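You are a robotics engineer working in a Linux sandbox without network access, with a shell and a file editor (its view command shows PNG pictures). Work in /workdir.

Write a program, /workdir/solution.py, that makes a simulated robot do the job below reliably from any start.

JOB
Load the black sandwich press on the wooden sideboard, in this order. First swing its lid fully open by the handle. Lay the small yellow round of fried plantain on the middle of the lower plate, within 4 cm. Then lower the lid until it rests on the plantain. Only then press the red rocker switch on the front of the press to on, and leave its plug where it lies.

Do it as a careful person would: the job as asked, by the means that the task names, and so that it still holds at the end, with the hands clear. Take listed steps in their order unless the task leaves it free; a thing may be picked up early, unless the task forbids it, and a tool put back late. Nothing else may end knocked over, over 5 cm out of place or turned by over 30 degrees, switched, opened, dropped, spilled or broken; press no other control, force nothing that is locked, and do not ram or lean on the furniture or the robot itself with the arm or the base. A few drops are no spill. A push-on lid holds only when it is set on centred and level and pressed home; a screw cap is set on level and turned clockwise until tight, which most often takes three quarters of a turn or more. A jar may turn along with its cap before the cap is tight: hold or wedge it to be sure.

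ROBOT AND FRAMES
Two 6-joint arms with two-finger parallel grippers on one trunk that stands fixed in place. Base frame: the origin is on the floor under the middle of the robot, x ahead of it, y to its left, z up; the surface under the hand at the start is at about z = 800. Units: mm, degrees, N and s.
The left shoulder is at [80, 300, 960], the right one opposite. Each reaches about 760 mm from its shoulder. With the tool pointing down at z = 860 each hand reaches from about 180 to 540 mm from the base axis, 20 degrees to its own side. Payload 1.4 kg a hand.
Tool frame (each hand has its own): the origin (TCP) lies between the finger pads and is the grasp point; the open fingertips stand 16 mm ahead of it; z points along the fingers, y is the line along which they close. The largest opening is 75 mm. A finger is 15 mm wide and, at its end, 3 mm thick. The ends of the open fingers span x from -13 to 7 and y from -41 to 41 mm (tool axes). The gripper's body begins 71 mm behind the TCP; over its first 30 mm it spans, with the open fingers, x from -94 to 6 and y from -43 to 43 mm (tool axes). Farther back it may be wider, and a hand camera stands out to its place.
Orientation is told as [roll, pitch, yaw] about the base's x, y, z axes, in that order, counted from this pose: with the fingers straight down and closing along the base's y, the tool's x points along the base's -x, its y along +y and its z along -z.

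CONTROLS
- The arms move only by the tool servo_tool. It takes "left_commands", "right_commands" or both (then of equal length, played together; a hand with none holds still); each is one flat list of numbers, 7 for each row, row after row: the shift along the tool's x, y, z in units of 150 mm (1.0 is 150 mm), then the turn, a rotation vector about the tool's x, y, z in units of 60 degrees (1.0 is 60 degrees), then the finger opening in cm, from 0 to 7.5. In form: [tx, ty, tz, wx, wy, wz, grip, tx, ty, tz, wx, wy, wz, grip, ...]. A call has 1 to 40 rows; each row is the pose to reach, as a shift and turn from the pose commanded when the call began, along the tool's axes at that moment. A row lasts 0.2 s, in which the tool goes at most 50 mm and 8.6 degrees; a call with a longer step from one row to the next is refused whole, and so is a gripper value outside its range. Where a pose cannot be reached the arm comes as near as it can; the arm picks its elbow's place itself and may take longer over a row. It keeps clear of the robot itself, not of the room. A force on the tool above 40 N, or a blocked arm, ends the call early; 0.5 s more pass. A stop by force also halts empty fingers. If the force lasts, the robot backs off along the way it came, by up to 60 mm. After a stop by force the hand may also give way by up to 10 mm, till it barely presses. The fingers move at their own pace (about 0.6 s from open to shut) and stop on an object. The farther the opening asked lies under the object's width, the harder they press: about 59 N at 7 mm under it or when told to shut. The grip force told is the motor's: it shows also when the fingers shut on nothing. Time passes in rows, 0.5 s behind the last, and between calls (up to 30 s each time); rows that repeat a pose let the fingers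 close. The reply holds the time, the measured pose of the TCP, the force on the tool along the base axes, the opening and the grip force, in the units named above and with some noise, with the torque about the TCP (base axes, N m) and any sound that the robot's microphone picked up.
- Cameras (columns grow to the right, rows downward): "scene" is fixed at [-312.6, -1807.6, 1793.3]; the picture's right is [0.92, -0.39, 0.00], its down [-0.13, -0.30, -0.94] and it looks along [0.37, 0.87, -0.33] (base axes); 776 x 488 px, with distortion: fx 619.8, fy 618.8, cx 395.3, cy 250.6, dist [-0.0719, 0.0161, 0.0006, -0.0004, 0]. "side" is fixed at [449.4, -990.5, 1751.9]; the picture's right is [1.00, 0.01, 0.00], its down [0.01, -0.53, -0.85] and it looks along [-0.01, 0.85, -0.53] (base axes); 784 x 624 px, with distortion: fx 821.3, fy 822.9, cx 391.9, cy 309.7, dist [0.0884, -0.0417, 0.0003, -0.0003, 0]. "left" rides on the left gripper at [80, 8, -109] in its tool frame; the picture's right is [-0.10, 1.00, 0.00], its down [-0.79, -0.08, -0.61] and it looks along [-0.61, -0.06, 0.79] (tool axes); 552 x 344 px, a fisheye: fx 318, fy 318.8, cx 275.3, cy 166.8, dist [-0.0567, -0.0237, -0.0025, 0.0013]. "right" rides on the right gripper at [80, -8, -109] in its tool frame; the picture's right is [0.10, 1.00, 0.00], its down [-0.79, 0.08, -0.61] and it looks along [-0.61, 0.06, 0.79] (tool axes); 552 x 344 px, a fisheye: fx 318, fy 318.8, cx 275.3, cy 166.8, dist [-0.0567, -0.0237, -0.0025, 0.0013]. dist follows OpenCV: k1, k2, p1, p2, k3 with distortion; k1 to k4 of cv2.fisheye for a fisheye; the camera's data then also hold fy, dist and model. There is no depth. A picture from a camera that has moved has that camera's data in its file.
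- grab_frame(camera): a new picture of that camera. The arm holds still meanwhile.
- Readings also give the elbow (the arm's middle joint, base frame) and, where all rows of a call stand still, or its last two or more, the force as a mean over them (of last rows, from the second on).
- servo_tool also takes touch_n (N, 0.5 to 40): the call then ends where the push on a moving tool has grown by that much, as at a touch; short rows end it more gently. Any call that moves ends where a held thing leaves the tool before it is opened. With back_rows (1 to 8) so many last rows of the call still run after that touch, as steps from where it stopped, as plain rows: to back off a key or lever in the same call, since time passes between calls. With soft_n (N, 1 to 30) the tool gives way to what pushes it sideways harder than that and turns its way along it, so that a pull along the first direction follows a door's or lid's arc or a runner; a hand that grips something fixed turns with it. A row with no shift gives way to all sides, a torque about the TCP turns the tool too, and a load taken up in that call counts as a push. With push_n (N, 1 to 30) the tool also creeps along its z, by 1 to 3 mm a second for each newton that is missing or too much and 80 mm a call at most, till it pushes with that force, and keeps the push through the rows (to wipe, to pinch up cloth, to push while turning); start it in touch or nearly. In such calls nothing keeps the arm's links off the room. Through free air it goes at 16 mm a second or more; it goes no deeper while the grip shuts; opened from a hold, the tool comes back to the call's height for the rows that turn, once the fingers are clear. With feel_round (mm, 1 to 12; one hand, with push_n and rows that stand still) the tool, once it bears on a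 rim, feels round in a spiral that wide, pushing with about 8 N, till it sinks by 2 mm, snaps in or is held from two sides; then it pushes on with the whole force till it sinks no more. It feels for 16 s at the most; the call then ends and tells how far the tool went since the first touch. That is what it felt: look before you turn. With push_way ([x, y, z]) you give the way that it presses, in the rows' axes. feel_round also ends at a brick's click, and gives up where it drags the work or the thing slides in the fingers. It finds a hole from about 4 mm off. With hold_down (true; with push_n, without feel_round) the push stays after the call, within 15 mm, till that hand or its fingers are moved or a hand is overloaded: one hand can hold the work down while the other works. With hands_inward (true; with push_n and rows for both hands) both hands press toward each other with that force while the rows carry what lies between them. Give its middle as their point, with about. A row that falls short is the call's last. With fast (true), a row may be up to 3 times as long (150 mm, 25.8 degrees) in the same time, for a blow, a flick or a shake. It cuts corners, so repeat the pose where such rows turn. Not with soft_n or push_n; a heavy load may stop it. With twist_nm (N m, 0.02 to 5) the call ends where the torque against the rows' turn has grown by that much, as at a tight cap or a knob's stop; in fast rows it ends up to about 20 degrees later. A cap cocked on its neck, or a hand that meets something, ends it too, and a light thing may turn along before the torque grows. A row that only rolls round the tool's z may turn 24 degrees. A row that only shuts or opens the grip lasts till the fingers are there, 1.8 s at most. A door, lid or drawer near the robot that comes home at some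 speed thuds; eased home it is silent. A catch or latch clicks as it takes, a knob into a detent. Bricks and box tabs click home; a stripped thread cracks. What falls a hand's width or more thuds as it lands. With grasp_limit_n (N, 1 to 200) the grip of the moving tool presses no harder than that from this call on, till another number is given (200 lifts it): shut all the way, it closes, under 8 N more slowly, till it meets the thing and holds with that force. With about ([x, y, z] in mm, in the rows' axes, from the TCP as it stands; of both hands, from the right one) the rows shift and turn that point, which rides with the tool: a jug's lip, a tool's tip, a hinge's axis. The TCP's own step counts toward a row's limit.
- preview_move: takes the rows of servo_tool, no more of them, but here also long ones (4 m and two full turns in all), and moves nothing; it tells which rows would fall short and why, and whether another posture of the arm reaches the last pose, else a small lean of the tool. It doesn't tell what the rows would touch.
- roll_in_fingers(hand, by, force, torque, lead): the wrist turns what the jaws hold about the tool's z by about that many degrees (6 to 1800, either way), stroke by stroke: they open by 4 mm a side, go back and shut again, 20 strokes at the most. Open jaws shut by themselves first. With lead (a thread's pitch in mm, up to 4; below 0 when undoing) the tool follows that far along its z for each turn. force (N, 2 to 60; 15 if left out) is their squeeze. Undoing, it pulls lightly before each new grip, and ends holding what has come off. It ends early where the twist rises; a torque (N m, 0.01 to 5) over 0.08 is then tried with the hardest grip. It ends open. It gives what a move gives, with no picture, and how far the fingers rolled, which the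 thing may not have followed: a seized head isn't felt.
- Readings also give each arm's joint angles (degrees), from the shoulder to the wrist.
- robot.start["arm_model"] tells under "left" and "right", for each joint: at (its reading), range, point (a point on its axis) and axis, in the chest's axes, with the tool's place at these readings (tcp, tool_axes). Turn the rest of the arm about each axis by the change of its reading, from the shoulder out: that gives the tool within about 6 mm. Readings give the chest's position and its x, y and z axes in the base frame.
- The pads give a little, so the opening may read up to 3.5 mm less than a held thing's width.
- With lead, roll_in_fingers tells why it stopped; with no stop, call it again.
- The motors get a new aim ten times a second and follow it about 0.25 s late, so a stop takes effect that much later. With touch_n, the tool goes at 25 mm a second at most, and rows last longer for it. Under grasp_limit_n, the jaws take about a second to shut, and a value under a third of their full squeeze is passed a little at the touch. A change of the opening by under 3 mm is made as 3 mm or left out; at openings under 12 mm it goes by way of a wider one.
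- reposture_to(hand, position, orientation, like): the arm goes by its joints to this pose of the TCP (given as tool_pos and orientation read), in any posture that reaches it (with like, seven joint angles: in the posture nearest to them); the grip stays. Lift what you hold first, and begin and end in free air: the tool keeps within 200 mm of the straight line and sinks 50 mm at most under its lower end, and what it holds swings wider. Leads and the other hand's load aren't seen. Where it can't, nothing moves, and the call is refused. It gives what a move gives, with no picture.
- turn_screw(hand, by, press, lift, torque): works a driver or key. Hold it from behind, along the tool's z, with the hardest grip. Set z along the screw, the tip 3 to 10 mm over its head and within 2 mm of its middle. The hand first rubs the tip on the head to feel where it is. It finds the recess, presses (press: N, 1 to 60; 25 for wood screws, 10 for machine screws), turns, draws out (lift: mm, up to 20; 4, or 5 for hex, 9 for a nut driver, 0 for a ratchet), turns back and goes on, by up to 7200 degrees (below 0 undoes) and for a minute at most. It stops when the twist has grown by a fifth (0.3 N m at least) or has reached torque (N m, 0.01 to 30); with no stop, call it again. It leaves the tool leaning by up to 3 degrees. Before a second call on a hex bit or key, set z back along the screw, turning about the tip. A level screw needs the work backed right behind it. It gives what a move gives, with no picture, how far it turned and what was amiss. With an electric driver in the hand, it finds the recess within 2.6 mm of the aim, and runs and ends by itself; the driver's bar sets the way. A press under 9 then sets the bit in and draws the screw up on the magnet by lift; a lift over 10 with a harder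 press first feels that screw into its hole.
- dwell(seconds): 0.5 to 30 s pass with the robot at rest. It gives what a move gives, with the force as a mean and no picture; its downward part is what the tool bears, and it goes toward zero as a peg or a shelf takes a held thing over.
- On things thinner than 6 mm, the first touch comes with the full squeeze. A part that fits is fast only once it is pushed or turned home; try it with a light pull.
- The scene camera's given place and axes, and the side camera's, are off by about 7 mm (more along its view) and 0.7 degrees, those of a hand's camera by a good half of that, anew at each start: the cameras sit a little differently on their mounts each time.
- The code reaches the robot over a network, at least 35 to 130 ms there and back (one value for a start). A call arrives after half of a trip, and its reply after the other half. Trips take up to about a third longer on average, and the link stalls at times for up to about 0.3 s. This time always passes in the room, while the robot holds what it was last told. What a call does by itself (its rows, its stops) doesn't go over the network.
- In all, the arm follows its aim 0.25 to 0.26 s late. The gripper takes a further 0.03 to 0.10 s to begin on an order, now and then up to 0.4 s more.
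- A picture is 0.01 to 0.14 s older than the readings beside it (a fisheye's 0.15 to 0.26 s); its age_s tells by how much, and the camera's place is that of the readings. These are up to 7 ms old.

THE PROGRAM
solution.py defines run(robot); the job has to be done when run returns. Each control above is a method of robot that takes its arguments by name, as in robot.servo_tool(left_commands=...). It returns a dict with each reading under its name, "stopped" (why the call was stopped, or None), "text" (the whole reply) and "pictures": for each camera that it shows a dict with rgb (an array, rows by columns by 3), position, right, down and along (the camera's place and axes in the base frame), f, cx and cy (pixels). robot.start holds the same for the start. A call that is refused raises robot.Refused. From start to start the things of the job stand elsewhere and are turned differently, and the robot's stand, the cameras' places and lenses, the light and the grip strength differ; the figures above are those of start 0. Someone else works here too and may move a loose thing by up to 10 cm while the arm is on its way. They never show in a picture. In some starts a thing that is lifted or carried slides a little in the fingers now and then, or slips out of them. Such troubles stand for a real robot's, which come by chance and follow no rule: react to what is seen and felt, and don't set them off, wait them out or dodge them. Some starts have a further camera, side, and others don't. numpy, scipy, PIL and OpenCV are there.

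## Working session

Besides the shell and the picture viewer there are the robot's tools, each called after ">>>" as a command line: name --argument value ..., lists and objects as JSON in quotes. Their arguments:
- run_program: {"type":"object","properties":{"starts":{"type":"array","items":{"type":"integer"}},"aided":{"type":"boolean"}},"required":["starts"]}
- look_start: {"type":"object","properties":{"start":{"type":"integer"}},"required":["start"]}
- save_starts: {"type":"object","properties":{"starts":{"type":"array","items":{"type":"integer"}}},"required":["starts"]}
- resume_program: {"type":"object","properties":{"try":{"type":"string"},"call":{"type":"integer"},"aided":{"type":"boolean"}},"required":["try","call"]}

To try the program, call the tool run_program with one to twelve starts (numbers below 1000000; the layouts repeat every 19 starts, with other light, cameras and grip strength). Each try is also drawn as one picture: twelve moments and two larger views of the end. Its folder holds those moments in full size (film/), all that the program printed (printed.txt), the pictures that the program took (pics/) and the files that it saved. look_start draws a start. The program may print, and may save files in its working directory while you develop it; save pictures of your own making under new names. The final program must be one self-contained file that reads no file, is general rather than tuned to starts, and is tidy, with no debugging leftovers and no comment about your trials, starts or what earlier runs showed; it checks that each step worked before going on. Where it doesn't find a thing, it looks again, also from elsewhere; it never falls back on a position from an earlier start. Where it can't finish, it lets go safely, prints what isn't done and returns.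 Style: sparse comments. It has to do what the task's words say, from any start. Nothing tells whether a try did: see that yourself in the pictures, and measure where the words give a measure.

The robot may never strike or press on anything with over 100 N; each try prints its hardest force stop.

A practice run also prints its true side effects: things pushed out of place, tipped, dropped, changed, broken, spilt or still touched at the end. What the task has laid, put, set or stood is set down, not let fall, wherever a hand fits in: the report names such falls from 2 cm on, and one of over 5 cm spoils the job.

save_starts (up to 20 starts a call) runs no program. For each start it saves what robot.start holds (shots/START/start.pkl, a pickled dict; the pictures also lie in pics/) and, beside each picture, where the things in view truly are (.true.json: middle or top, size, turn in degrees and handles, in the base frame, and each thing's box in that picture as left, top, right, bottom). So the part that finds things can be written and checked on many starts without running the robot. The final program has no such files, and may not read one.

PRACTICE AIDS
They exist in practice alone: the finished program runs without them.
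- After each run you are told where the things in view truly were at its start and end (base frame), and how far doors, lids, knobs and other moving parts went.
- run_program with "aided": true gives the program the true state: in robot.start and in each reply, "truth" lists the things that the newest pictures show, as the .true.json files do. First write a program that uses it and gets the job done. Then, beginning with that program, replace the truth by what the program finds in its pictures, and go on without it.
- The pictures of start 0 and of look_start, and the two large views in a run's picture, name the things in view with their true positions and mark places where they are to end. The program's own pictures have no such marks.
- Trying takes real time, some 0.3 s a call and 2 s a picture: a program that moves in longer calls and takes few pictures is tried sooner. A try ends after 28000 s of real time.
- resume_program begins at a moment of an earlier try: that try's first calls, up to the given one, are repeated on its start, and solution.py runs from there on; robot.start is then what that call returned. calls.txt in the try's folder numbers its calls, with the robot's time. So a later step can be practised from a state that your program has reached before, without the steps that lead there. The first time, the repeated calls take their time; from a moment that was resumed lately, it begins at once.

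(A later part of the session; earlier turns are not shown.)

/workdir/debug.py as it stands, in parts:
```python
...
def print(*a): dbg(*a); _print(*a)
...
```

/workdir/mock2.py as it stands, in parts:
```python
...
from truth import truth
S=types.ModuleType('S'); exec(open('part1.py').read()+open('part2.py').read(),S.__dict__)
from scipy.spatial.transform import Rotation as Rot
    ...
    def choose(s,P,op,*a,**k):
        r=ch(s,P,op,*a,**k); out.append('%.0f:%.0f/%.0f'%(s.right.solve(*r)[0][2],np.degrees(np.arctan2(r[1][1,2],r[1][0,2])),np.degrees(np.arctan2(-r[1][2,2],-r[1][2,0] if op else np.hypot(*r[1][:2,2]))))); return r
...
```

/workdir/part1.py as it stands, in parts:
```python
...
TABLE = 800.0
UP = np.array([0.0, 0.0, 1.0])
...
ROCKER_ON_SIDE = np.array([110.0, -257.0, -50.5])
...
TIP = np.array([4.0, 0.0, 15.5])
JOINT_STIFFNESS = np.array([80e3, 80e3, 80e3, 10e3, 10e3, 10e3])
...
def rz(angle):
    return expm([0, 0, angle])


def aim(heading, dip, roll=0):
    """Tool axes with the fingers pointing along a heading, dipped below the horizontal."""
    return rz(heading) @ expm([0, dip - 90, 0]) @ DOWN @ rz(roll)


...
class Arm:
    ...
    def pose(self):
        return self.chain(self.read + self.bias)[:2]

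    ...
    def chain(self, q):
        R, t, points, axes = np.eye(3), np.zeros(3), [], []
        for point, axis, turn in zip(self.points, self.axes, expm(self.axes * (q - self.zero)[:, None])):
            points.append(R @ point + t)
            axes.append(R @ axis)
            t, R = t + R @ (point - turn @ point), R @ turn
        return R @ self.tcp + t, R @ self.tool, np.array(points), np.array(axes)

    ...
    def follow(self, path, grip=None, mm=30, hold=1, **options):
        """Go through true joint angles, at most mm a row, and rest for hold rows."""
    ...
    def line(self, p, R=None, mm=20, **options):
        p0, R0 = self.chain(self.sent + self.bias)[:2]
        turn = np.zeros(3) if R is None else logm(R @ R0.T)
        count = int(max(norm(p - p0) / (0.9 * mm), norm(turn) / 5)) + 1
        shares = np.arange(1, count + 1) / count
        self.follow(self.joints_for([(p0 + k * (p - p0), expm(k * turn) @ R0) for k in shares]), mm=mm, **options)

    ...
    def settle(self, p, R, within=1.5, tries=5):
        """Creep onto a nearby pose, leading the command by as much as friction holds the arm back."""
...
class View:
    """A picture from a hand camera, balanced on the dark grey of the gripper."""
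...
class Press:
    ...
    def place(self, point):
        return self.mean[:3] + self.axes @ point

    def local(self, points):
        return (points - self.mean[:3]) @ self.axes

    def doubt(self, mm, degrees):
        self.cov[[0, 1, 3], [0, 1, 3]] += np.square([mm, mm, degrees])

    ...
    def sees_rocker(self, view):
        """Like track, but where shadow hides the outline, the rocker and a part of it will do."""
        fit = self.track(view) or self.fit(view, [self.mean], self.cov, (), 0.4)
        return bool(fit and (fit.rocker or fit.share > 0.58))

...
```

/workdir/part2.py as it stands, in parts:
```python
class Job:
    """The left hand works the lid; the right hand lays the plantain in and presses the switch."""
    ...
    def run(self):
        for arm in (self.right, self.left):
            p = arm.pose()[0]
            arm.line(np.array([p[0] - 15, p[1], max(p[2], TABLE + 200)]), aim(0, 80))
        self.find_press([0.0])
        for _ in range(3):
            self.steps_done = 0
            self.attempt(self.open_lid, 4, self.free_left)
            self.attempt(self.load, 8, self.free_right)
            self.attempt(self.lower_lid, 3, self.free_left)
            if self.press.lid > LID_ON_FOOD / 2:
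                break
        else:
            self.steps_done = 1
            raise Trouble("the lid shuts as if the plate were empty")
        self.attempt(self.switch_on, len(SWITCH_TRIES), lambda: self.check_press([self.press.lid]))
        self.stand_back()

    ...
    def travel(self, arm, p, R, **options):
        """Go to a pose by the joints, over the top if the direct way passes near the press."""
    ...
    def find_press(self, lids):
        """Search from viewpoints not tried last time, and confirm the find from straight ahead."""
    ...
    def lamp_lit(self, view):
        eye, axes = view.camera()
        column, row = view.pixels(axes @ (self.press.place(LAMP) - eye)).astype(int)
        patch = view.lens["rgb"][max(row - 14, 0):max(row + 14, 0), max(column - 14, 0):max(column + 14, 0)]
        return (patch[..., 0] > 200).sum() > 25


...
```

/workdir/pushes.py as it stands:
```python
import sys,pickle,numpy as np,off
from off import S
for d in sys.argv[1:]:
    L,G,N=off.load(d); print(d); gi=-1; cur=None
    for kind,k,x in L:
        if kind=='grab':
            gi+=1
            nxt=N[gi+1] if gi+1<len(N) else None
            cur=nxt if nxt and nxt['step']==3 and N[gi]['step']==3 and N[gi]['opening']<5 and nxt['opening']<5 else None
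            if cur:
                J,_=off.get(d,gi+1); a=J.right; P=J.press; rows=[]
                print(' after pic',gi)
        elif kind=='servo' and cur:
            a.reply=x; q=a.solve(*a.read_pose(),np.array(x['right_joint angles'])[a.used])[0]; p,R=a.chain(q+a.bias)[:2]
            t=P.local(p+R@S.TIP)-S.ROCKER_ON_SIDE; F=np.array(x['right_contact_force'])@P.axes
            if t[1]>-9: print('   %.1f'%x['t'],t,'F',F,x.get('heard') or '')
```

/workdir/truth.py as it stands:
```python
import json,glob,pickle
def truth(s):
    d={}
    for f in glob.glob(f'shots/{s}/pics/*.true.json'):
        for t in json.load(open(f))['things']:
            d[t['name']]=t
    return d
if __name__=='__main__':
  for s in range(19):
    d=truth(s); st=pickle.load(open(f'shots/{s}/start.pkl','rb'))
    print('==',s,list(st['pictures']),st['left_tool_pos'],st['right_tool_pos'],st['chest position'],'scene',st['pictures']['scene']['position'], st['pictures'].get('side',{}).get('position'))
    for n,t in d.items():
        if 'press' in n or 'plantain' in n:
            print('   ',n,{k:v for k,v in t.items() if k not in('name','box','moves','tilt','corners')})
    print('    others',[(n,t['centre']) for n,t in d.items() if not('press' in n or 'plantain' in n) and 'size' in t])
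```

View /tmp/a.png

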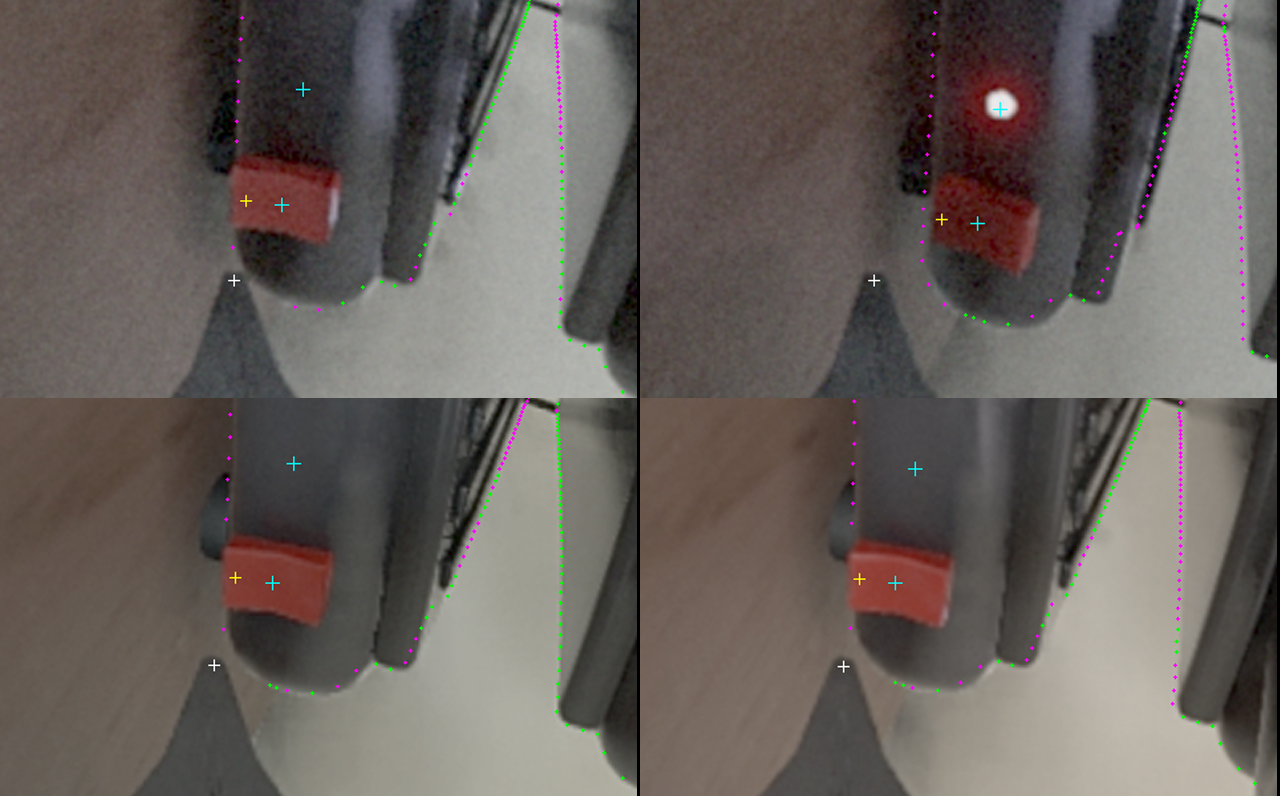

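```bash
cd /workdir && python - <<'E'
from truth import truth
import numpy as np, off
S=off.S
T=truth(8); piv=np.array(T['sandwich press plate']['pivot']); s=T['sandwich press switch']; print(s)
for k in ('centre','pivot'): print(k,(np.array(s[k])-piv)@S.rz(-10))
for h in s['handles']: print((np.array(h)-piv)@S.rz(-10))
E
export OMP_NUM_THREADS=1; python pushes.py runs/015_start10[0-7] runs/016_start11[456] runs/016_start[27]* | grep -v after | awk '{ if ($0 ~ /runs/) printf "\n%s ", substr($0,15); else { gsub(/F \[.*\]/,""); gsub(/\[/," "); gsub(/\]/," "); printf "(%s,%s)%s ", $3,$4,$5 } }' | sed 's/.*\(^[0-9]* \)/\1/' | rev | cut -c1-130 | rev
```

```text
{'name': 'sandwich press switch', 'centre': [611.0, -19.0, 828.0], 'handles': [[610.0, -21.0, 821.0]], 'moves': 'turns', 'axis': [0.98, -0.17, 0.0], 'pivot': [611.0, -17.0, 828.0], 'now': -7.0, 'shut_open': [-7.0, 7.0]}
centre [ 109.9 -254.8  -43. ]
pivot [ 109.6 -252.8  -43. ]
[ 109.3 -256.9  -50. ]bash: rev: command not found
bash: rev: command not found
```

```bash
cd /workdir && export OMP_NUM_THREADS=1; python pushes.py runs/015_start10[0-7] runs/016_start11[456] runs/016_start[27]* | python -c "
import sys,re
R={}
for l in sys.stdin:
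    if l.startswith('runs'): k=l.strip()[14:]; R[k]=[]
    elif '[' in l:
        v=re.search(r'\[(.*?)\]',l)[1].split(); R[k].append('(%s,%s)'%(v[1],v[2])+('*' if 'click' in l else ''))
for k,v in R.items(): print(k,' '.join(v[-9:]))
"
```

```text
100 (-8.5,-1.1) (-7.4,0.) (-4.4,-2.2) (-4.1,-1.6) (-3.7,-1.8) (-3.2,-1.5) (-0.9,-3.5)* (-2.4,-3.9)
101 (-7.1,1.3) (-7.1,1.3) (-6.2,4.1) (-5.6,4.5) (-3.7,2.) (-3.8,-0.7) (-3.3,-3.3) (2.5,-6.9)* (1.7,-7.3)
102 (-6.8,-0.1) (-4.7,-0.6) (-3.9,-0.2) (-3.2,-1.5) (-2.7,-1.3) (-1.9,-2.) (-1.4,-1.8) (5.,-6.3)* (1.9,-7.4)
103 (-7.1,-2.8) (-7.5,-3.) (-7.,0.4) (-4.7,3.9) (-4.5,2.8) (-3.9,2.9) (-3.8,0.9) (-1.7,-0.7)* (-3.,-2.1)
104 (-3.6,0.4) (-3.3,0.4) (-3.,0.3) (-2.6,-0.2) (-2.4,-0.8) (-2.,-1.2) (-1.2,-1.3) (7.2,-7.7)* (2.6,-7.8)
105 (-6.6,2.9) (-6.3,-0.8) (-6.2,0.1) (-4.3,1.5) (-4.1,-1.3) (-3.7,-1.7) (-3.,-2.8) (1.7,-6.3)* (-0.5,-6.5)
106 (-6.8,-1.9) (-7.7,-2.2) (-5.1,0.6) (-4.,0.4) (-3.6,1.1) (-3.2,-0.2) (-2.9,0.) (1.,-5.5)* (-0.7,-6.)
107 (-6.6,-0.5) (-4.4,0.4) (-4.,-0.8) (-3.9,-2.5) (-3.5,-2.2) (-3.2,-2.3) (-2.7,-2.4) (5.7,-7.5)* (2.9,-7.8)
114 (-6.7,-1.) (-6.4,0.) (-4.8,0.1) (-4.1,-0.3) (-3.7,-0.5) (0.1,-4.7)* (-0.4,-4.6)
115 (-7.,1.3) (-6.8,0.6) (-6.9,-0.2) (-5.1,-2.2) (-4.8,-2.3) (-4.3,-2.9) (-1.7,-4.7)* (-1.4,-5.3)
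116 (-7.2,-0.4) (-4.1,-0.2) (-4.,-0.1) (-3.2,0.7) (-3.2,-1.8) (-2.7,-2.) (3.2,-7.)* (1.4,-7.3)
291877 (-6.9,-0.5) (-3.7,-0.6) (-3.2,1.) (-2.4,0.9) (-1.9,1.1) (-1.7,0.2) (-1.4,-1.) (0.5,-1.5)* (-1.3,-4.5)
734512 (-5.9,0.9) (-6.5,0.2) (-4.6,-1.4) (-4.3,-1.1) (-3.9,-1.3) (-3.1,-1.5) (-2.9,-1.9) (-0.4,-2.7)* (-1.6,-6.)
```

```bash
cd /workdir && python - <<'E'
p=open('part2.py').read()
old=p[p.index("        for arm in (self.right, self.left):\n            p = arm.pose()[0]"):p.index("        self.find_press([0.0])")]
new='''        for arm in (self.right, self.left):
            x, y, z = arm.pose()[0]
            x = np.clip(x - 60, 270, x)
            arm.line(np.array([x, y, z + 5]), mm=12, hold=0)
            arm.line(np.array([x, y, max(z, TABLE + 200)]), aim(0, 80))
'''
p=p.replace(old,new)
open('part2.py','w').write(p)
E
cat > harness.py <<'E'


# ---- switch experiments ----
def trial(J, target, steps, approach, tag):
    arm, press = J.right, J.press
    turns = [press.axes @ aim(90 - turn, dip, 90) for turn in (10, 15, 20, 25, 30) for dip in (24, 22)]
    R = J.choose([(press.place(ROCKER_ON_SIDE) - R @ TIP, R) for R in turns], 0, 10, bend=56)[1]
    def before(distance, up=0.0): return press.place(target + [0, -distance, up]) - R @ TIP, R
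    def tip():
        p, Q = arm.pose(); t = press.local(p + Q @ TIP) - ROCKER_ON_SIDE
        return '(%.0f,%.1f)' % (t[1], t[2])
    J.travel(arm, *before(110, 45), grip=0, grasp_limit_n=200)
    for distance, up in ((70, 10), (26, 3)):
        arm.line(*before(distance, up), mm=10, hold=2)
        if distance == 26: press.sees_rocker(View(arm))
    arm.clicks = 0; out = []
    for distance, tries in approach:
        if not arm.clicks:
            arm.settle(*before(distance), within=1.2, tries=tries); out.append(tip())
    out.append('|')
    touch = arm.sent + arm.bias
    p, R_, points, axes = arm.chain(arm.read + arm.bias)
    give = np.degrees(np.cross(axes, p + R_ @ TIP - points) @ press.axes / JOINT_STIFFNESS[:, None])
    press.doubt(2, 0.7); last = None
    for inward, down in steps:
        now, turned = arm.pose()
        slid = (now + turned @ TIP - p - R_ @ TIP) @ press.axes
        if arm.clicks or (abs(slid) > [9, 14, 12]).any(): break
        arm.follow([touch + give @ [0, inward, -down]], mm=4); out.append(tip()); last = (inward, down)
    arm.follow([touch], mm=10, hold=0)
    arm.line(*before(30, 3), mm=8, hold=2)
    v = View(arm); lit = J.lamp_lit(v); press.sees_rocker(v)
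    t = truth('sandwich press plate')
    OUT.append(f"{tag} z{target[2]-ROCKER_ON_SIDE[2]:+.0f} {' '.join(out)} {last} click{arm.clicks} lit{lit:d} {t['pivot'][:2] if t else ''}")
    arm.line(*before(110, 45), mm=15, hold=0)
    return lit
OUT = []
OLD = ((15, 4), (7, 6), (3, 1), (0, 1))
CREEP = [(d, 1) for d in (21, 17, 13, 10, 7, 4, 1)]
SWEEP = [(3, 0), (4.5, 0), (6, 0), (7.5, 0), (8.5, 1), (9, 2.5), (9.5, 4), (10, 5.5)]
def switch_on(J, failures):
    for z in ZS:
        if trial(J, ROCKER_ON_SIDE + z * UP, SWEEP, CREEP, 'on '):
            for z2 in (13, 15, 11):
                if not trial(J, ROCKER_ON_SIDE + z2 * UP, [(f, -0.2 * f) for f in (3, 4.5, 6, 7.5, 9, 10)], CREEP, 'off'): break
    open('out.txt', 'w').write('\n'.join(OUT) + '\n')
ZS = (0, 2, 4, -2, 6, -4)
Job.switch_on = switch_on
E
cat part1.py part2.py debug.py harness.py > solution.py; export OMP_NUM_THREADS=1; python mock2.py 0 4 5 2>&1 | tail -3
```

```text
0 [547. 201.] ok ['151:30/48', '70:39/48', '63:70/24'] tilt 0 off 0 57 461 {'r0': 116, 'wall': 65, 'lantern': 115, 'radio': 96, 'arms': 48, 'l0': 72, 'r1': 12, 'r2': 127, 'l2': 72, 'r3': 15, 'r4': 42}
4 [497. 251.] ok ['126:28/48', '71:45/48', '83:70/24'] tilt 0 off 0 57 457 {'r0': 117, 'wall': 71, 'lantern': 115, 'radio': 87, 'arms': 69, 'l0': 72, 'r1': 12, 'r2': 130, 'l2': 69, 'r3': 15, 'r4': 42}
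5 [497. 251.] ok ['124:15/48', '71:45/48', '83:70/24'] tilt 0 off 0 57 462 {'r0': 117, 'wall': 71, 'lantern': 115, 'radio': 86, 'arms': 69, 'l0': 72, 'r1': 12, 'r2': 130, 'l2': 69, 'r3': 15, 'r4': 42}
```

>>> run_program --starts '[108,112,104]' --aided true

```text
start 108: the program ran to its end; ended at 823 s after 529 calls; force stops 0; side effects: none; picture: runs/017_start108/film.png
truly, at the start (base frame, mm): sandwich press plate middle [522.0, 113.0, 893.0], turned to -0.0 degrees (shut 0.0, open 100.0); fried plantain round middle [383.0, -227.0, 811.0], turned 13.0 degrees; sandwich press switch middle [611.0, -19.0, 828.0], turned to -7.0 degrees (shut -7.0, open 7.0); sandwich press plug middle [429.0, 320.0, 821.0], turned -90.0 degrees; sandwich press cord middle [453.0, 294.0, 837.0]; lantern switch middle [486.0, 430.0, 835.0], turned to -0.0 degrees (shut 0.0, open 44.0); lantern bail middle [504.0, 430.0, 978.0], turned to 0.1 degrees (shut -80.0, open 80.0); storm lantern middle [550.0, 430.0, 897.0], turned -90.0 degrees; sandwich press middle [526.0, 135.0, 834.0], turned -10.0 degrees; radio middle [602.0, -571.0, 896.0], turned -95.0 degrees; radio volume knob middle [546.0, -618.0, 856.0], turned to 0.0 degrees (shut 0.0, open 270.0); top sideboard drawer middle [464.0, -50.0, 630.0], slid to 0.0 (shut 0.0, open 308.0); coin middle [394.0, -654.0, 811.0], turned 129.0 degrees; trinket dish middle [410.0, -670.0, 812.0], turned 90.0 degrees; door key middle [410.0, -670.0, 812.0], turned 120.0 degrees; coin middle [432.0, -670.0, 809.0], turned 170.0 degrees
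truly, at the end (base frame, mm): sandwich press plate middle [525.0, 125.0, 905.0], turned to 4.8 degrees (shut 0.0, open 100.0); fried plantain round middle [520.0, 119.0, 869.0], turned 47.0 degrees; sandwich press switch middle [622.0, -2.0, 827.0], turned to 6.9 degrees (shut -7.0, open 7.0); sandwich press plug middle [423.0, 319.0, 819.0], turned -79.0 degrees; sandwich press cord middle [442.0, 293.0, 822.0]; sandwich press middle [527.0, 146.0, 834.0], turned -6.0 degrees; lantern bail middle [504.0, 430.0, 978.0], turned to 0.1 degrees (shut -80.0, open 80.0); radio middle [602.0, -571.0, 896.0], turned -95.0 degrees; lantern switch middle [486.0, 430.0, 835.0], turned to -0.0 degrees (shut 0.0, open 44.0); storm lantern middle [550.0, 430.0, 897.0], turned -90.0 degrees; top sideboard drawer middle [464.0, -50.0, 630.0], slid to 0.0 (shut 0.0, open 308.0); radio volume knob middle [546.0, -618.0, 856.0], turned to 0.0 degrees (shut 0.0, open 270.0); storm lantern plug middle [738.0, 300.0, 1000.0], turned -90.0 degrees
truly, parts that move: sandwich press plate turns from 0 (shut) to 100 (open) degrees: -0 at the start, -0 to 100 on the way, 4.8 at the end; sandwich press switch turns from -7 (shut) to 7 (open) degrees: -7 at the start, -7 to 7 on the way, 6.9 at the end; lantern switch turns from 0 (shut) to 44 (open) degrees: -0 at the start, -0 to -0 on the way, -0 at the end; lantern bail turns from -80 (shut) to 80 (open) degrees: 0.1 at the start, 0.1 to 0.1 on the way, 0.1 at the end; radio volume knob turns from 0 (shut) to 270 (open) degrees: 0 at the start, 0 to 0 on the way, 0 at the end; top sideboard drawer slides from 0 (shut) to 308 (open) mm: 0 at the start, 0 to 0 on the way, 0 at the end; radio tuning knob turns from 0 (shut) to 270 (open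) degrees: 0 at the start, 0 to 0 on the way, 0 at the end; middle sideboard drawer slides from 0 (shut) to 308 (open) mm: 0 at the start, 0 to 0 on the way, 0 at the end
The press is loaded, shut on the plantain and switched on.

start 112: the program ran to its end; ended at 456 s after 299 calls; force stops 0; side effects: none; picture: runs/017_start112/film.png
truly, at the start (base frame, mm): sandwich press plate middle [522.0, 63.0, 893.0], turned to -0.0 degrees (shut 0.0, open 100.0); fried plantain round middle [393.0, -135.0, 811.0], turned 117.0 degrees; sandwich press switch middle [611.0, -69.0, 828.0], turned to -7.0 degrees (shut -7.0, open 7.0); sandwich press plug middle [429.0, 270.0, 821.0], turned -90.0 degrees; sandwich press cord middle [453.0, 244.0, 837.0]; lantern bail middle [504.0, 380.0, 978.0], turned to 0.1 degrees (shut -80.0, open 80.0); storm lantern middle [550.0, 380.0, 897.0], turned -90.0 degrees; sandwich press middle [526.0, 85.0, 834.0], turned -10.0 degrees; storm lantern cord middle [692.0, 285.0, 845.0]; top sideboard drawer middle [464.0, -100.0, 630.0], slid to 0.0 (shut 0.0, open 308.0); storm lantern plug middle [738.0, 250.0, 1000.0], turned -90.0 degrees; radio middle [602.0, -621.0, 896.0], turned -95.0 degrees; radio volume knob middle [546.0, -668.0, 856.0], turned to 0.0 degrees (shut 0.0, open 270.0); trinket dish middle [410.0, -720.0, 812.0], turned 90.0 degrees; radio tuning knob middle [542.0, -715.0, 856.0], turned to 0.0 degrees (shut 0.0, open 270.0)
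truly, at the end (base frame, mm): sandwich press plate middle [524.0, 70.0, 905.0], turned to 4.9 degrees (shut 0.0, open 100.0); fried plantain round middle [523.0, 66.0, 869.0], turned 131.0 degrees; sandwich press switch middle [616.0, -61.0, 828.0], turned to -7.0 degrees (shut -7.0, open 7.0); sandwich press cord middle [448.0, 246.0, 833.0]; sandwich press plug middle [426.0, 270.0, 821.0], turned -88.0 degrees; sandwich press middle [527.0, 90.0, 834.0], turned -8.0 degrees; lantern bail middle [504.0, 380.0, 978.0], turned to 0.1 degrees (shut -80.0, open 80.0); radio middle [602.0, -621.0, 896.0], turned -95.0 degrees; storm lantern middle [550.0, 380.0, 897.0], turned -90.0 degrees; top sideboard drawer middle [464.0, -100.0, 630.0], slid to 0.0 (shut 0.0, open 308.0); radio volume knob middle [546.0, -668.0, 856.0], turned to 0.0 degrees (shut 0.0, open 270.0); storm lantern plug middle [738.0, 250.0, 1000.0], turned -90.0 degrees
truly, parts that move: sandwich press plate turns from 0 (shut) to 100 (open) degrees: -0 at the start, -0 to 100 on the way, 4.9 at the end; sandwich press switch turns from -7 (shut) to 7 (open) degrees: -7 at the start, -7 to 7 on the way, -7 at the end; lantern bail turns from -80 (shut) to 80 (open) degrees: 0.1 at the start, 0.1 to 0.1 on the way, 0.1 at the end; top sideboard drawer slides from 0 (shut) to 308 (open) mm: 0 at the start, 0 to 0 on the way, 0 at the end; radio volume knob turns from 0 (shut) to 270 (open) degrees: 0 at the start, 0 to 0 on the way, 0 at the end; radio tuning knob turns from 0 (shut) to 270 (open) degrees: 0 at the start, 0 to 0 on the way, 0 at the end; lantern switch turns from 0 (shut) to 44 (open) degrees: -0 at the start, -0 to -0 on the way, -0 at the end; middle sideboard drawer slides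 from 0 (shut) to 308 (open) mm: 0 at the start, 0 to 0 on the way, 0 at the end
The press is loaded, shut on the plantain and switched on.

start 104: the program ran to its end; ended at 465 s after 276 calls; force stops 0; side effects: none; picture: runs/017_start104/film.png
truly, at the start (base frame, mm): sandwich press plate middle [522.0, 113.0, 893.0], turned to -0.0 degrees (shut 0.0, open 100.0); fried plantain round middle [516.0, -196.0, 811.0], turned 174.0 degrees; sandwich press switch middle [611.0, -19.0, 828.0], turned to -7.0 degrees (shut -7.0, open 7.0); sandwich press plug middle [429.0, 320.0, 821.0], turned -90.0 degrees; sandwich press cord middle [453.0, 294.0, 837.0]; lantern switch middle [486.0, 430.0, 835.0], turned to -0.0 degrees (shut 0.0, open 44.0); lantern bail middle [504.0, 430.0, 978.0], turned to 0.1 degrees (shut -80.0, open 80.0); storm lantern middle [550.0, 430.0, 897.0], turned -90.0 degrees; sandwich press middle [526.0, 135.0, 834.0], turned -10.0 degrees; radio middle [602.0, -571.0, 896.0], turned -95.0 degrees; radio volume knob middle [546.0, -618.0, 856.0], turned to 0.0 degrees (shut 0.0, open 270.0); coin middle [394.0, -654.0, 811.0], turned 129.0 degrees; top sideboard drawer middle [464.0, -50.0, 630.0], slid to 0.0 (shut 0.0, open 308.0); trinket dish middle [410.0, -670.0, 812.0], turned 90.0 degrees; door key middle [410.0, -670.0, 812.0], turned 120.0 degrees; coin middle [432.0, -670.0, 809.0], turned 170.0 degrees
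truly, at the end (base frame, mm): sandwich press plate middle [525.0, 125.0, 904.0], turned to 4.7 degrees (shut 0.0, open 100.0); fried plantain round middle [520.0, 122.0, 869.0], turned -155.0 degrees; sandwich press switch middle [622.0, -2.0, 828.0], turned to -7.0 degrees (shut -7.0, open 7.0); sandwich press cord middle [442.0, 294.0, 822.0]; sandwich press middle [527.0, 146.0, 834.0], turned -6.0 degrees; lantern bail middle [504.0, 430.0, 978.0], turned to 0.1 degrees (shut -80.0, open 80.0); radio middle [602.0, -571.0, 896.0], turned -95.0 degrees; lantern switch middle [486.0, 430.0, 835.0], turned to -0.0 degrees (shut 0.0, open 44.0); storm lantern middle [550.0, 430.0, 897.0], turned -90.0 degrees; top sideboard drawer middle [464.0, -50.0, 630.0], slid to 0.0 (shut 0.0, open 308.0); radio volume knob middle [546.0, -618.0, 856.0], turned to 0.0 degrees (shut 0.0, open 270.0); storm lantern plug middle [738.0, 300.0, 1000.0], turned -90.0 degrees
truly, parts that move: sandwich press plate turns from 0 (shut) to 100 (open) degrees: -0 at the start, -0 to 100 on the way, 4.7 at the end; sandwich press switch turns from -7 (shut) to 7 (open) degrees: -7 at the start, -7 to 7 on the way, -7 at the end; lantern switch turns from 0 (shut) to 44 (open) degrees: -0 at the start, -0 to -0 on the way, -0 at the end; lantern bail turns from -80 (shut) to 80 (open) degrees: 0.1 at the start, 0.1 to 0.1 on the way, 0.1 at the end; radio volume knob turns from 0 (shut) to 270 (open) degrees: 0 at the start, 0 to 0 on the way, 0 at the end; top sideboard drawer slides from 0 (shut) to 308 (open) mm: 0 at the start, 0 to 0 on the way, 0 at the end; radio tuning knob turns from 0 (shut) to 270 (open) degrees: 0 at the start, 0 to 0 on the way, 0 at the end; middle sideboard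 drawer slides from 0 (shut) to 308 (open) mm: 0 at the start, 0 to 0 on the way, 0 at the end
The press is loaded, shut on the plantain and switched on.
```

```bash
cd /workdir && for s in 108 112 104; do echo $s; cut -c1-230 runs/017_start$s/out.txt | sed 's/([-0-9]*,\([^)]*\)) (\([-0-9]*\),\([^)]*\)) (\([-0-9]*\),\([^)]*\))/\1 \3 \5/'; done
```

```text
108
on  z+0 0.8 1.2 -0.2 (-10,-1.6) (-7,-0.6) (-6,1.1) (-6,0.7) | (-4,-0.8) (-4,-0.7) (-3,-0.0) (-2,1.2) (-2,0.3) (10,-15.2) (9, 2.5) click1 lit1 [546.0, 252.0]
off z+13 13.5 13.0 12.1 (-9,14.4) (-7,12.7) (-6,11.4) (-5,10.4) | (-3,10.5) (-3,11.4) (-3,11.5) (-2,12.3) (-1,12.6) (10,24.0) (10, -2.0) click1 lit0 [544.0, 255.0]
on  z+2 3.3 2.9 1.3 (-11,1.1) (-6,3.7) (-6,1.8) (-6,1.0) | (-4,0.4) (-4,1.4) (-3,2.7) (-2,2.8) (-2,-0.4) (11,-13.6) (9, 2.5) click1 lit1 [543.0, 257.0]
off z+13 13.0 12.8 12.5 (-10,13.4) (-6,14.3) (-5,13.8) (-4,10.7) | (-3,9.1) (-2,9.5) (-1,9.6) (-1,9.6) (-1,10.0) (0,10.8) (10, -2.0) click0 lit1 [543.0, 257.0]
off z+15 16.2 13.6 15.9 (-10,15.3) (-7,15.1) (-6,12.4) (-6,12.2) | (-4,12.1) (-3,11.9) (-3,12.2) (-2,12.7) (-1,13.3) (-1,13.7) (10, -2.0) click0 lit1 [543.0, 257.0]
off z+11 12.1 11.9 11.5 (-10,9.7) (-7,10.4) (-7,10.4) (-6,9.3) | (-5,8.3) (-4,8.5) (-3,8.5) (-3,8.9) (-2,9.5) (-1,10.7) (10, -2.0) click0 lit1 [543.0, 258.0]
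on  z+4 5.9 6.6 4.2 (-11,2.1) (-7,2.2) (-6,2.5) (-6,1.7) | (-4,1.3) (-4,0.5) (-3,0.5) (-2,-1.6) (3,-6.0) (5,-9.1) (13,-17.2) (9.5, 4) click0 lit1 [542.0, 259.0]
off z+13 13.3 12.9 12.2 (-10,13.7) (-7,13.1) (-7,12.1) (-6,11.2) | (-5,10.2) (-4,10.1) (-4,9.9) (-3,10.6) (-2,10.9) (-1,13.3) (10, -2.0) click0 lit1 [542.0, 260.0]
off z+15 15.3 15.9 13.9 (-11,16.1) (-7,15.2) (-7,14.1) (-6,12.4) | (-4,12.3) (-4,12.8) (-3,13.2) (-2,13.2) (-2,13.5) (-0,15.0) (10, -2.0) click0 lit1 [541.0, 260.0]
off z+11 10.9 11.4 12.1 (-10,12.0) (-8,11.1) (-7,7.1) (-6,7.5) | (1,13.7) (2,14.9) (3,14.9) (3,15.5) (4,15.7) (5,15.8) (10, -2.0) click0 lit1 [541.0, 260.0]
on  z-2 -1.2 -0.1 -1.1 (-10,-1.7) (-8,-5.8) (-6,-3.2) (-5,-4.1) | (-2,-5.3) (-1,-5.5) (1,-6.0) (3,-7.1) (4,-8.2) (11,-15.8) (9, 2.5) click0 lit1 [541.0, 260.0]
off z+13 14.6 14.1 10.8 (-10,12.8) (-7,13.9) (-6,12.5) (-5,11.4) | (-3,10.5) (-3,10.7) (-2,11.4) (-1,11.8) (-1,12.1) (-0,12.3) (10, -2.0) click0 lit1 [541.0, 260.0]
off z+15 14.2 15.5 16.1 (-10,15.1) (-7,13.9) (-7,12.9) (-7,13.2) | (0,17.3) (3,19.1) (3,19.7) (4,22.3) (5,22.5) (5,23.1) (10, -2.0) click0 lit1 [541.0, 261.0]
off z+11 10.6 10.2 12.5 (-10,12.3) (-8,10.9) (-7,8.5) (-5,9.3) | (2,14.1) (3,14.2) (3,15.2) (4,15.4) (5,16.3) (5,16.4) (10, -2.0) click0 lit1 [541.0, 261.0]
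on  z+6 6.4 5.9 3.6 (-10,7.4) (-8,8.8) (-7,5.1) (-6,3.9) | (-4,0.7) (-4,0.2) (-3,-1.7) (-2,-1.5) (5,-7.1) (5,-10.4) (9, 2.5) click0 lit1 [541.0, 261.0]
off z+13 13.5 13.2 13.3 (-10,12.3) (-8,12.1) (-7,11.5) (-7,10.7) | (-5,11.3) (-5,11.5) (3,17.2) (4,17.5) (5,18.1) (5,18.2) (10, -2.0) click0 lit1 [541.0, 261.0]
off z+15 16.6 15.4 13.5 (-10,13.7) (-7,16.3) (-7,15.8) (-6,13.2) | (-4,12.0) (-3,12.2) (-3,12.1) (-2,12.3) (-1,12.8) (-1,13.6) (10, -2.0) click0 lit1 [540.0, 261.0]
off z+11 12.6 11.4 11.3 (-10,8.9) (-7,11.3) (-7,10.7) (-6,9.6) | (-4,8.8) (-4,9.1) (-3,9.1) (-2,9.6) (-2,10.4) (-1,11.0) (10, -2.0) click0 lit1 [540.0, 262.0]
on  z-4 -3.0 -3.7 -4.1 (-10,-4.4) (-7,-4.9) (-5,-3.5) (-4,-4.9) | (-0,-6.6) (1,-6.5) (2,-6.5) (2,-6.3) (5,-8.9) (11,-16.1) (9, 2.5) click0 lit1 [540.0, 262.0]
off z+13 12.5 13.2 13.1 (-9,12.7) (-8,14.3) (-6,13.4) (-5,11.9) | (-3,9.5) (-3,9.8) (-2,10.2) (-1,10.4) (-1,11.6) (0,12.0) (10, -2.0) click0 lit1 [540.0, 262.0]
off z+15 14.5 14.5 15.7 (-10,15.8) (-6,16.2) (-5,15.6) (-5,13.9) | (-3,12.1) (-2,12.2) (-2,12.3) (-1,12.6) (-0,13.1) (0,13.6) (10, -2.0) click0 lit1 [540.0, 262.0]
off z+11 12.4 9.4 12.4 (-11,11.2) (-7,10.1) (-6,9.9) (-5,9.1) | (-4,8.7) (-3,8.9) (-3,8.9) (-2,10.2) (-1,10.1) (-0,11.3) (10, -2.0) click0 lit1 [540.0, 263.0]
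112
on  z+0 0.9 0.0 -0.1 (-10,-0.3) (-7,0.5) (-4,-0.6) (-4,-1.1) | (-3,-0.5) (-2,0.2) (-2,0.0) (0,0.3) (7.5, 0) click1 lit1 [547.0, 201.0]
off z+13 13.1 14.0 14.4 (-10,13.0) (-8,12.0) (-5,10.5) (-4,9.5) | (-3,10.7) (-2,11.3) (-2,12.5) (7,21.7) (7.5, -1.5) click1 lit0 [546.0, 202.0]
on  z+2 2.4 2.4 3.2 (-10,3.3) (-7,2.6) (-5,-0.9) (-4,2.2) | (-3,2.8) (-2,3.2) (-1,5.1) (-1,5.2) (-0,3.8) (8,-8.2) (9, 2.5) click1 lit1 [546.0, 203.0]
off z+13 13.1 13.1 13.5 (-10,13.0) (-7,14.1) (-5,13.7) (-4,12.4) | (-3,12.4) (-2,12.6) (-2,12.4) (1,16.1) (7.5, -1.5) click1 lit0 [546.0, 203.0]
on  z+4 4.8 3.8 3.5 (-10,4.5) (-7,4.5) (-5,2.8) (-4,4.3) | (-3,5.1) (-2,6.2) (-1,7.1) (-1,7.7) (-0,7.3) (7,-7.7) (9, 2.5) click1 lit1 [545.0, 204.0]
off z+13 12.3 13.0 13.2 (-8,12.7) (-7,13.6) (-5,13.8) (-4,12.8) | (-3,11.4) (-2,11.9) (-2,11.7) (1,14.9) (7.5, -1.5) click1 lit0 [545.0, 204.0]
on  z-2 -2.2 -1.7 -1.3 (-9,-3.0) (-7,-2.4) (-5,-1.9) (-4,-2.4) | (-3,-1.4) (-2,-0.8) (-0,-1.0) (6, 0) click1 lit1 [545.0, 204.0]
off z+13 13.4 11.5 12.2 (-9,14.5) (-7,14.4) (-5,12.8) (-4,10.4) | (-2,11.9) (-2,11.5) (0,15.7) (6, -1.2000000000000002) click1 lit0 [545.0, 204.0]
on  z+6 6.0 5.9 6.5 (-10,5.2) (-7,6.8) (-4,7.2) (-4,6.5) | (-2,6.1) (-2,5.8) (-1,6.3) (-0,6.7) (-0,5.4) (5,-6.1) (9, 2.5) click1 lit1 [544.0, 205.0]
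off z+13 13.0 11.8 12.8 (-10,13.8) (-7,13.9) (-5,11.1) (-4,10.6) | (-3,8.4) (-2,8.5) (-1,9.1) (-1,9.1) (-0,10.6) (0,11.0) (10, -2.0) click0 lit1 [544.0, 205.0]
off z+15 16.4 14.3 12.8 (-10,14.4) (-7,15.1) (-5,14.6) (-4,12.4) | (-3,12.3) (-2,11.9) (-2,12.8) (2,16.2) (7.5, -1.5) click1 lit0 [543.0, 207.0]
on  z-4 -5.7 -3.9 -3.1 (-10,-3.1) (-7,-3.1) (-5,-3.1) (-4,-4.4) | (2,-7.4) (5,-8.8) (5,-8.9) (6,-8.6) (11,-14.3) (8.5, 1) click0 lit0 [543.0, 207.0]
104
on  z+0 0.2 -0.3 -0.5 (-10,0.1) (-7,1.0) (-4,0.1) (-4,-0.5) | (-3,-1.1) (-2,-0.7) (-2,-0.2) (-1,0.2) (-1,0.0) (10,-13.5) (9, 2.5) click1 lit1 [546.0, 252.0]
off z+13 12.5 15.1 13.3 (-9,12.0) (-8,13.8) (-5,12.1) (-4,9.9) | (-3,9.5) (-3,10.3) (-2,10.1) (-2,10.5) (-1,10.9) (-1,11.7) (10, -2.0) click0 lit1 [546.0, 252.0]
off z+15 16.4 15.3 15.4 (-10,13.0) (-7,16.4) (-6,14.6) (-5,13.1) | (-4,12.6) (-4,12.5) (-3,13.1) (-3,12.8) (1,15.9) (9, -1.8) click1 lit0 [545.0, 253.0]
on  z+2 2.8 1.2 1.5 (-9,1.9) (-7,2.5) (-6,2.4) (-6,1.4) | (-5,2.3) (1,6.3) (2,6.3) (4,6.9) (4,6.0) (4,-2.4) (13,-17.0) (9.5, 4) click0 lit0 [545.0, 254.0]
on  z+4 5.8 2.2 4.8 (-10,4.0) (-7,3.4) (-6,3.3) (-6,2.9) | (-5,4.4) (1,7.6) (3,8.4) (4,8.8) (4,6.7) (4,-1.4) (13,-16.4) (9.5, 4) click0 lit0 [545.0, 254.0]
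on  z-2 -2.5 -2.6 -2.6 (-10,0.0) (-7,-1.3) (-6,-3.6) (-4,-4.4) | (-1,-5.4) (-1,-5.5) (-0,-5.6) (2,-6.2) (4,-8.4) (12,-16.2) (9, 2.5) click0 lit0 [545.0, 254.0]
on  z+6 6.7 4.4 6.3 (-9,7.7) (-7,6.6) (-7,6.2) (-6,5.3) | (-5,4.6) (-5,5.4) (-4,5.7) (-4,5.8) (-4,3.5) (10,-13.6) (9, 2.5) click1 lit1 [544.0, 256.0]
off z+13 14.0 13.7 12.4 (-10,14.1) (-7,11.3) (-6,10.6) (-6,10.2) | (-5,9.0) (-4,9.9) (-4,9.7) (-4,9.8) (-3,9.8) (1,12.5) (10, -2.0) click0 lit1 [543.0, 258.0]
off z+15 16.1 15.7 15.4 (-11,14.3) (-7,14.2) (-5,14.4) (-5,13.6) | (-3,13.6) (-3,13.8) (-2,14.3) (-2,14.3) (-1,14.6) (13,26.4) (10, -2.0) click1 lit0 [540.0, 263.0]
on  z-4 -3.4 -5.1 -4.3 (-9,-3.7) (-7,-3.5) (-4,-4.1) (-3,-5.0) | (0,-5.8) (1,-6.2) (2,-6.1) (3,-6.2) (5,-8.0) (14,-17.0) (9, 2.5) click0 lit0 [540.0, 263.0]
```

```bash
cd /workdir && export OMP_NUM_THREADS=1; python pushes.py runs/017_start104 runs/017_start108 runs/017_start112| python -c "
import sys,re
R=[]
for l in sys.stdin:
    if l.startswith('runs') or 'after' in l: R.append([l.strip()[-7:]])
    elif '[' in l:
        v=list(map(float,re.search(r'\[(.*?)\]',l)[1].split())); R[-1].append('(%.0f,%.0f,%.0f)'%tuple(v)+('*' if 'click' in l else ''))
for v in R:
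    if len(v)>1 or 'art' in v[0]: print(' '.join(v[:9]))
"
```

```text
tart104
 pic 16 (0,-7,1) (-0,-4,0) (1,-4,-0) (2,-3,-1) (2,-2,-1) (3,-2,-0) (3,-2,0) (2,-1,0)
 pic 18 (1,-8,14) (0,-5,12) (3,-4,10) (3,-3,10) (3,-3,10) (3,-2,10) (3,-2,10) (2,-1,11)
 pic 20 (1,-7,16) (2,-6,15) (4,-5,13) (3,-4,13) (2,-4,12) (2,-3,13) (1,-3,13) (-0,1,16)*
 pic 22 (0,-7,2) (1,-6,2) (2,-6,1) (4,-4,2) (8,1,6) (7,2,6) (8,4,7) (7,4,6)
 pic 24 (0,-8,3) (2,-6,3) (3,-6,3) (4,-5,4) (7,1,8) (7,3,8) (7,4,9) (6,4,7)
 pic 26 (0,-7,-1) (1,-6,-4) (1,-4,-4) (1,-1,-5) (1,-1,-6) (0,-0,-6) (-0,2,-6) (-2,4,-8)
 pic 28 (2,-9,8) (0,-7,7) (1,-6,6) (3,-6,5) (3,-6,5) (3,-5,5) (3,-4,6) (3,-4,6)
 pic 30 (-1,-7,11) (2,-6,11) (4,-6,10) (4,-5,9) (3,-4,10) (2,-4,10) (2,-4,10) (2,-3,10)
 pic 32 (-0,-7,14) (1,-5,14) (2,-5,14) (2,-3,14) (2,-3,14) (2,-2,14) (2,-2,14) (2,-1,15)
 pic 34 (-0,-7,-4) (1,-4,-4) (0,-2,-5) (0,0,-6) (-0,1,-6) (-0,2,-6) (-1,3,-6) (-3,5,-8)
tart108
 pic 16 (0,-7,-1) (3,-6,1) (3,-6,1) (3,-4,-1) (3,-4,-1) (2,-3,-0) (3,-2,1) (3,-2,0)
 pic 18 (-0,-7,13) (1,-6,11) (3,-5,10) (3,-3,10) (3,-3,11) (3,-2,12) (3,-2,12) (2,-1,13)
 pic 20 (1,-6,4) (1,-6,2) (2,-6,1) (3,-4,0) (2,-4,1) (4,-3,3) (4,-2,3) (2,-2,-0)
 pic 22 (1,-6,14) (1,-5,14) (1,-4,11) (0,-3,9) (0,-2,10) (0,-1,10) (-1,-1,10) (-1,-1,10)
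 pic 24 (-0,-7,15) (0,-6,12) (4,-6,12) (4,-4,12) (4,-4,12) (4,-3,12) (3,-2,13) (3,-2,13)
 pic 26 (1,-7,10) (2,-7,10) (4,-6,9) (2,-5,8) (2,-4,8) (2,-3,8) (1,-3,9) (1,-2,10)
 pic 28 (-1,-7,2) (2,-6,2) (3,-6,2) (2,-4,1) (2,-4,0) (2,-3,0) (0,-2,-2) (-4,3,-6)
 pic 30 (1,-7,13) (2,-7,12) (4,-6,11) (3,-5,10) (3,-4,10) (3,-4,10) (3,-3,11) (2,-2,11)
 pic 32 (1,-7,15) (2,-7,14) (4,-6,12) (2,-4,12) (2,-4,13) (2,-3,13) (2,-2,13) (2,-2,14)
 pic 34 (-0,-8,11) (0,-7,7) (4,-6,8) (7,2,14) (6,2,15) (6,3,15) (6,3,16) (6,4,16)
 pic 36 (-2,-8,-6) (2,-6,-3) (2,-5,-4) (0,-2,-5) (-0,-1,-6) (-0,1,-6) (-2,3,-7) (-2,4,-8)
 pic 38 (0,-7,14) (1,-6,12) (3,-5,11) (3,-3,10) (2,-3,11) (2,-2,11) (2,-2,12) (1,-1,12)
 pic 40 (1,-8,14) (2,-7,13) (4,-6,13) (6,0,17) (7,3,19) (6,4,20) (4,4,22) (2,5,22)
 pic 42 (-1,-8,11) (2,-7,8) (4,-5,9) (6,2,14) (6,3,14) (6,3,15) (5,4,15) (5,4,16)
 pic 44 (2,-8,9) (2,-7,5) (3,-6,4) (2,-4,1) (1,-4,0) (-0,-3,-2) (-1,-2,-2) (-6,5,-7)
 pic 46 (-0,-8,12) (2,-7,12) (4,-7,11) (4,-5,11) (4,-5,12) (6,3,17) (6,4,18) (6,5,18)
 pic 48 (2,-7,16) (2,-7,16) (4,-6,13) (3,-4,12) (3,-3,12) (2,-3,12) (2,-2,12) (1,-1,13)
 pic 50 (-0,-7,11) (2,-7,11) (4,-6,10) (3,-4,9) (3,-4,9) (2,-3,9) (2,-2,10) (2,-2,10)
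 pic 52 (0,-7,-5) (1,-5,-4) (3,-4,-5) (0,-0,-7) (-0,1,-6) (-0,2,-6) (-0,2,-6) (-3,5,-9)
 pic 54 (1,-8,14) (2,-6,13) (3,-5,12) (2,-3,10) (2,-3,10) (2,-2,10) (2,-1,10) (2,-0,12)
 pic 56 (1,-6,16) (1,-5,16) (2,-5,14) (0,-3,12) (0,-2,12) (0,-2,12) (-1,-1,13) (-1,-0,13)
 pic 58 (-0,-7,10) (1,-6,10) (3,-5,9) (3,-4,9) (3,-3,9) (2,-3,9) (2,-2,10) (2,-1,10)
tart112
 pic 16 (0,-7,0) (0,-4,-1) (1,-4,-1) (3,-3,-0) (4,-2,0) (3,-2,0) (2,0,0)* (2,-2,-2)
 pic 18 (-1,-8,12) (-1,-5,10) (3,-4,10) (3,-3,11) (3,-2,11) (3,-2,12) (-0,7,22)* (1,4,19)
 pic 20 (-1,-7,3) (-2,-5,-1) (2,-4,2) (3,-3,3) (4,-2,3) (5,-1,5) (4,-1,5) (2,-0,4)
 pic 22 (1,-7,14) (1,-5,14) (4,-4,12) (3,-3,12) (3,-2,13) (2,-2,12) (2,1,16)* (3,-2,11)
 pic 24 (-0,-7,4) (-0,-5,3) (4,-4,4) (5,-3,5) (5,-2,6) (4,-1,7) (4,-1,8) (4,-0,7)
 pic 26 (-0,-8,13) (1,-7,14) (1,-5,14) (2,-4,13) (1,-3,11) (2,-2,12) (2,-2,12) (0,1,15)*
 pic 28 (-0,-7,-2) (0,-5,-2) (1,-4,-2) (3,-3,-1) (4,-2,-1) (2,-0,-1)* (3,-2,-3)
 pic 30 (0,-7,14) (0,-5,13) (1,-4,10) (3,-2,12) (2,-2,12) (2,0,16)* (4,-2,15)
 pic 32 (1,-7,7) (1,-4,7) (2,-4,6) (2,-2,6) (2,-2,6) (2,-1,6) (2,-0,7) (-0,-0,5)
 pic 34 (-1,-7,14) (1,-5,11) (2,-4,11) (1,-3,8) (1,-2,8) (0,-2,9) (0,-1,9) (0,-0,11)
 pic 36 (0,-7,15) (0,-6,15) (2,-4,12) (2,-3,12) (2,-2,12) (2,-2,13) (1,2,16)* (3,0,19)
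 pic 38 (0,-7,-3) (1,-5,-3) (3,-4,-4) (-0,2,-7) (-2,5,-9) (-4,5,-9) (-5,6,-9) (-10,11,-14)
```

```bash
cd /workdir && python - <<'E'
h=open('harness.py').read()
h=h[:h.index('OUT = []')]+'''OUT = []
CREEP = [(d, 1) for d in (21, 17, 13, 10, 7, 4, 2)]
SWEEP = [(3, 0), (4.5, 0), (6, 0.3), (7.5, 0.7), (8.5, 1.3), (8.5, 1.9), (9, 2.6), (9.5, 4)]
def switch_on(J, failures):
    for x, z in ZS:
        if trial(J, ROCKER_ON_SIDE + [x, 0, z], SWEEP, CREEP, f'on x{x}'):
            for z2 in (14, 13, 15, 12):
                if not trial(J, ROCKER_ON_SIDE + [-5, 0, z2], [(f, -u) for f, u in SWEEP], CREEP, 'off'): break
            else: break
    open('out.txt', 'w').write('\\n'.join(OUT) + '\\n')
ZS = ((-5, 1), (-8, 1), (-5, 3), (-11, 1), (-2, 1), (-5, -1), (-5, 1))
Job.switch_on = switch_on
'''
h=h.replace("return '(%.0f,%.1f)' % (t[1], t[2])","return '(%.0f,%.0f,%.0f)' % tuple(t)").replace("' '.join(out)","' '.join(out[5:])")
open('harness.py','w').write(h)
E
cat part1.py part2.py debug.py harness.py > solution.py
```

```text
(no output)
```

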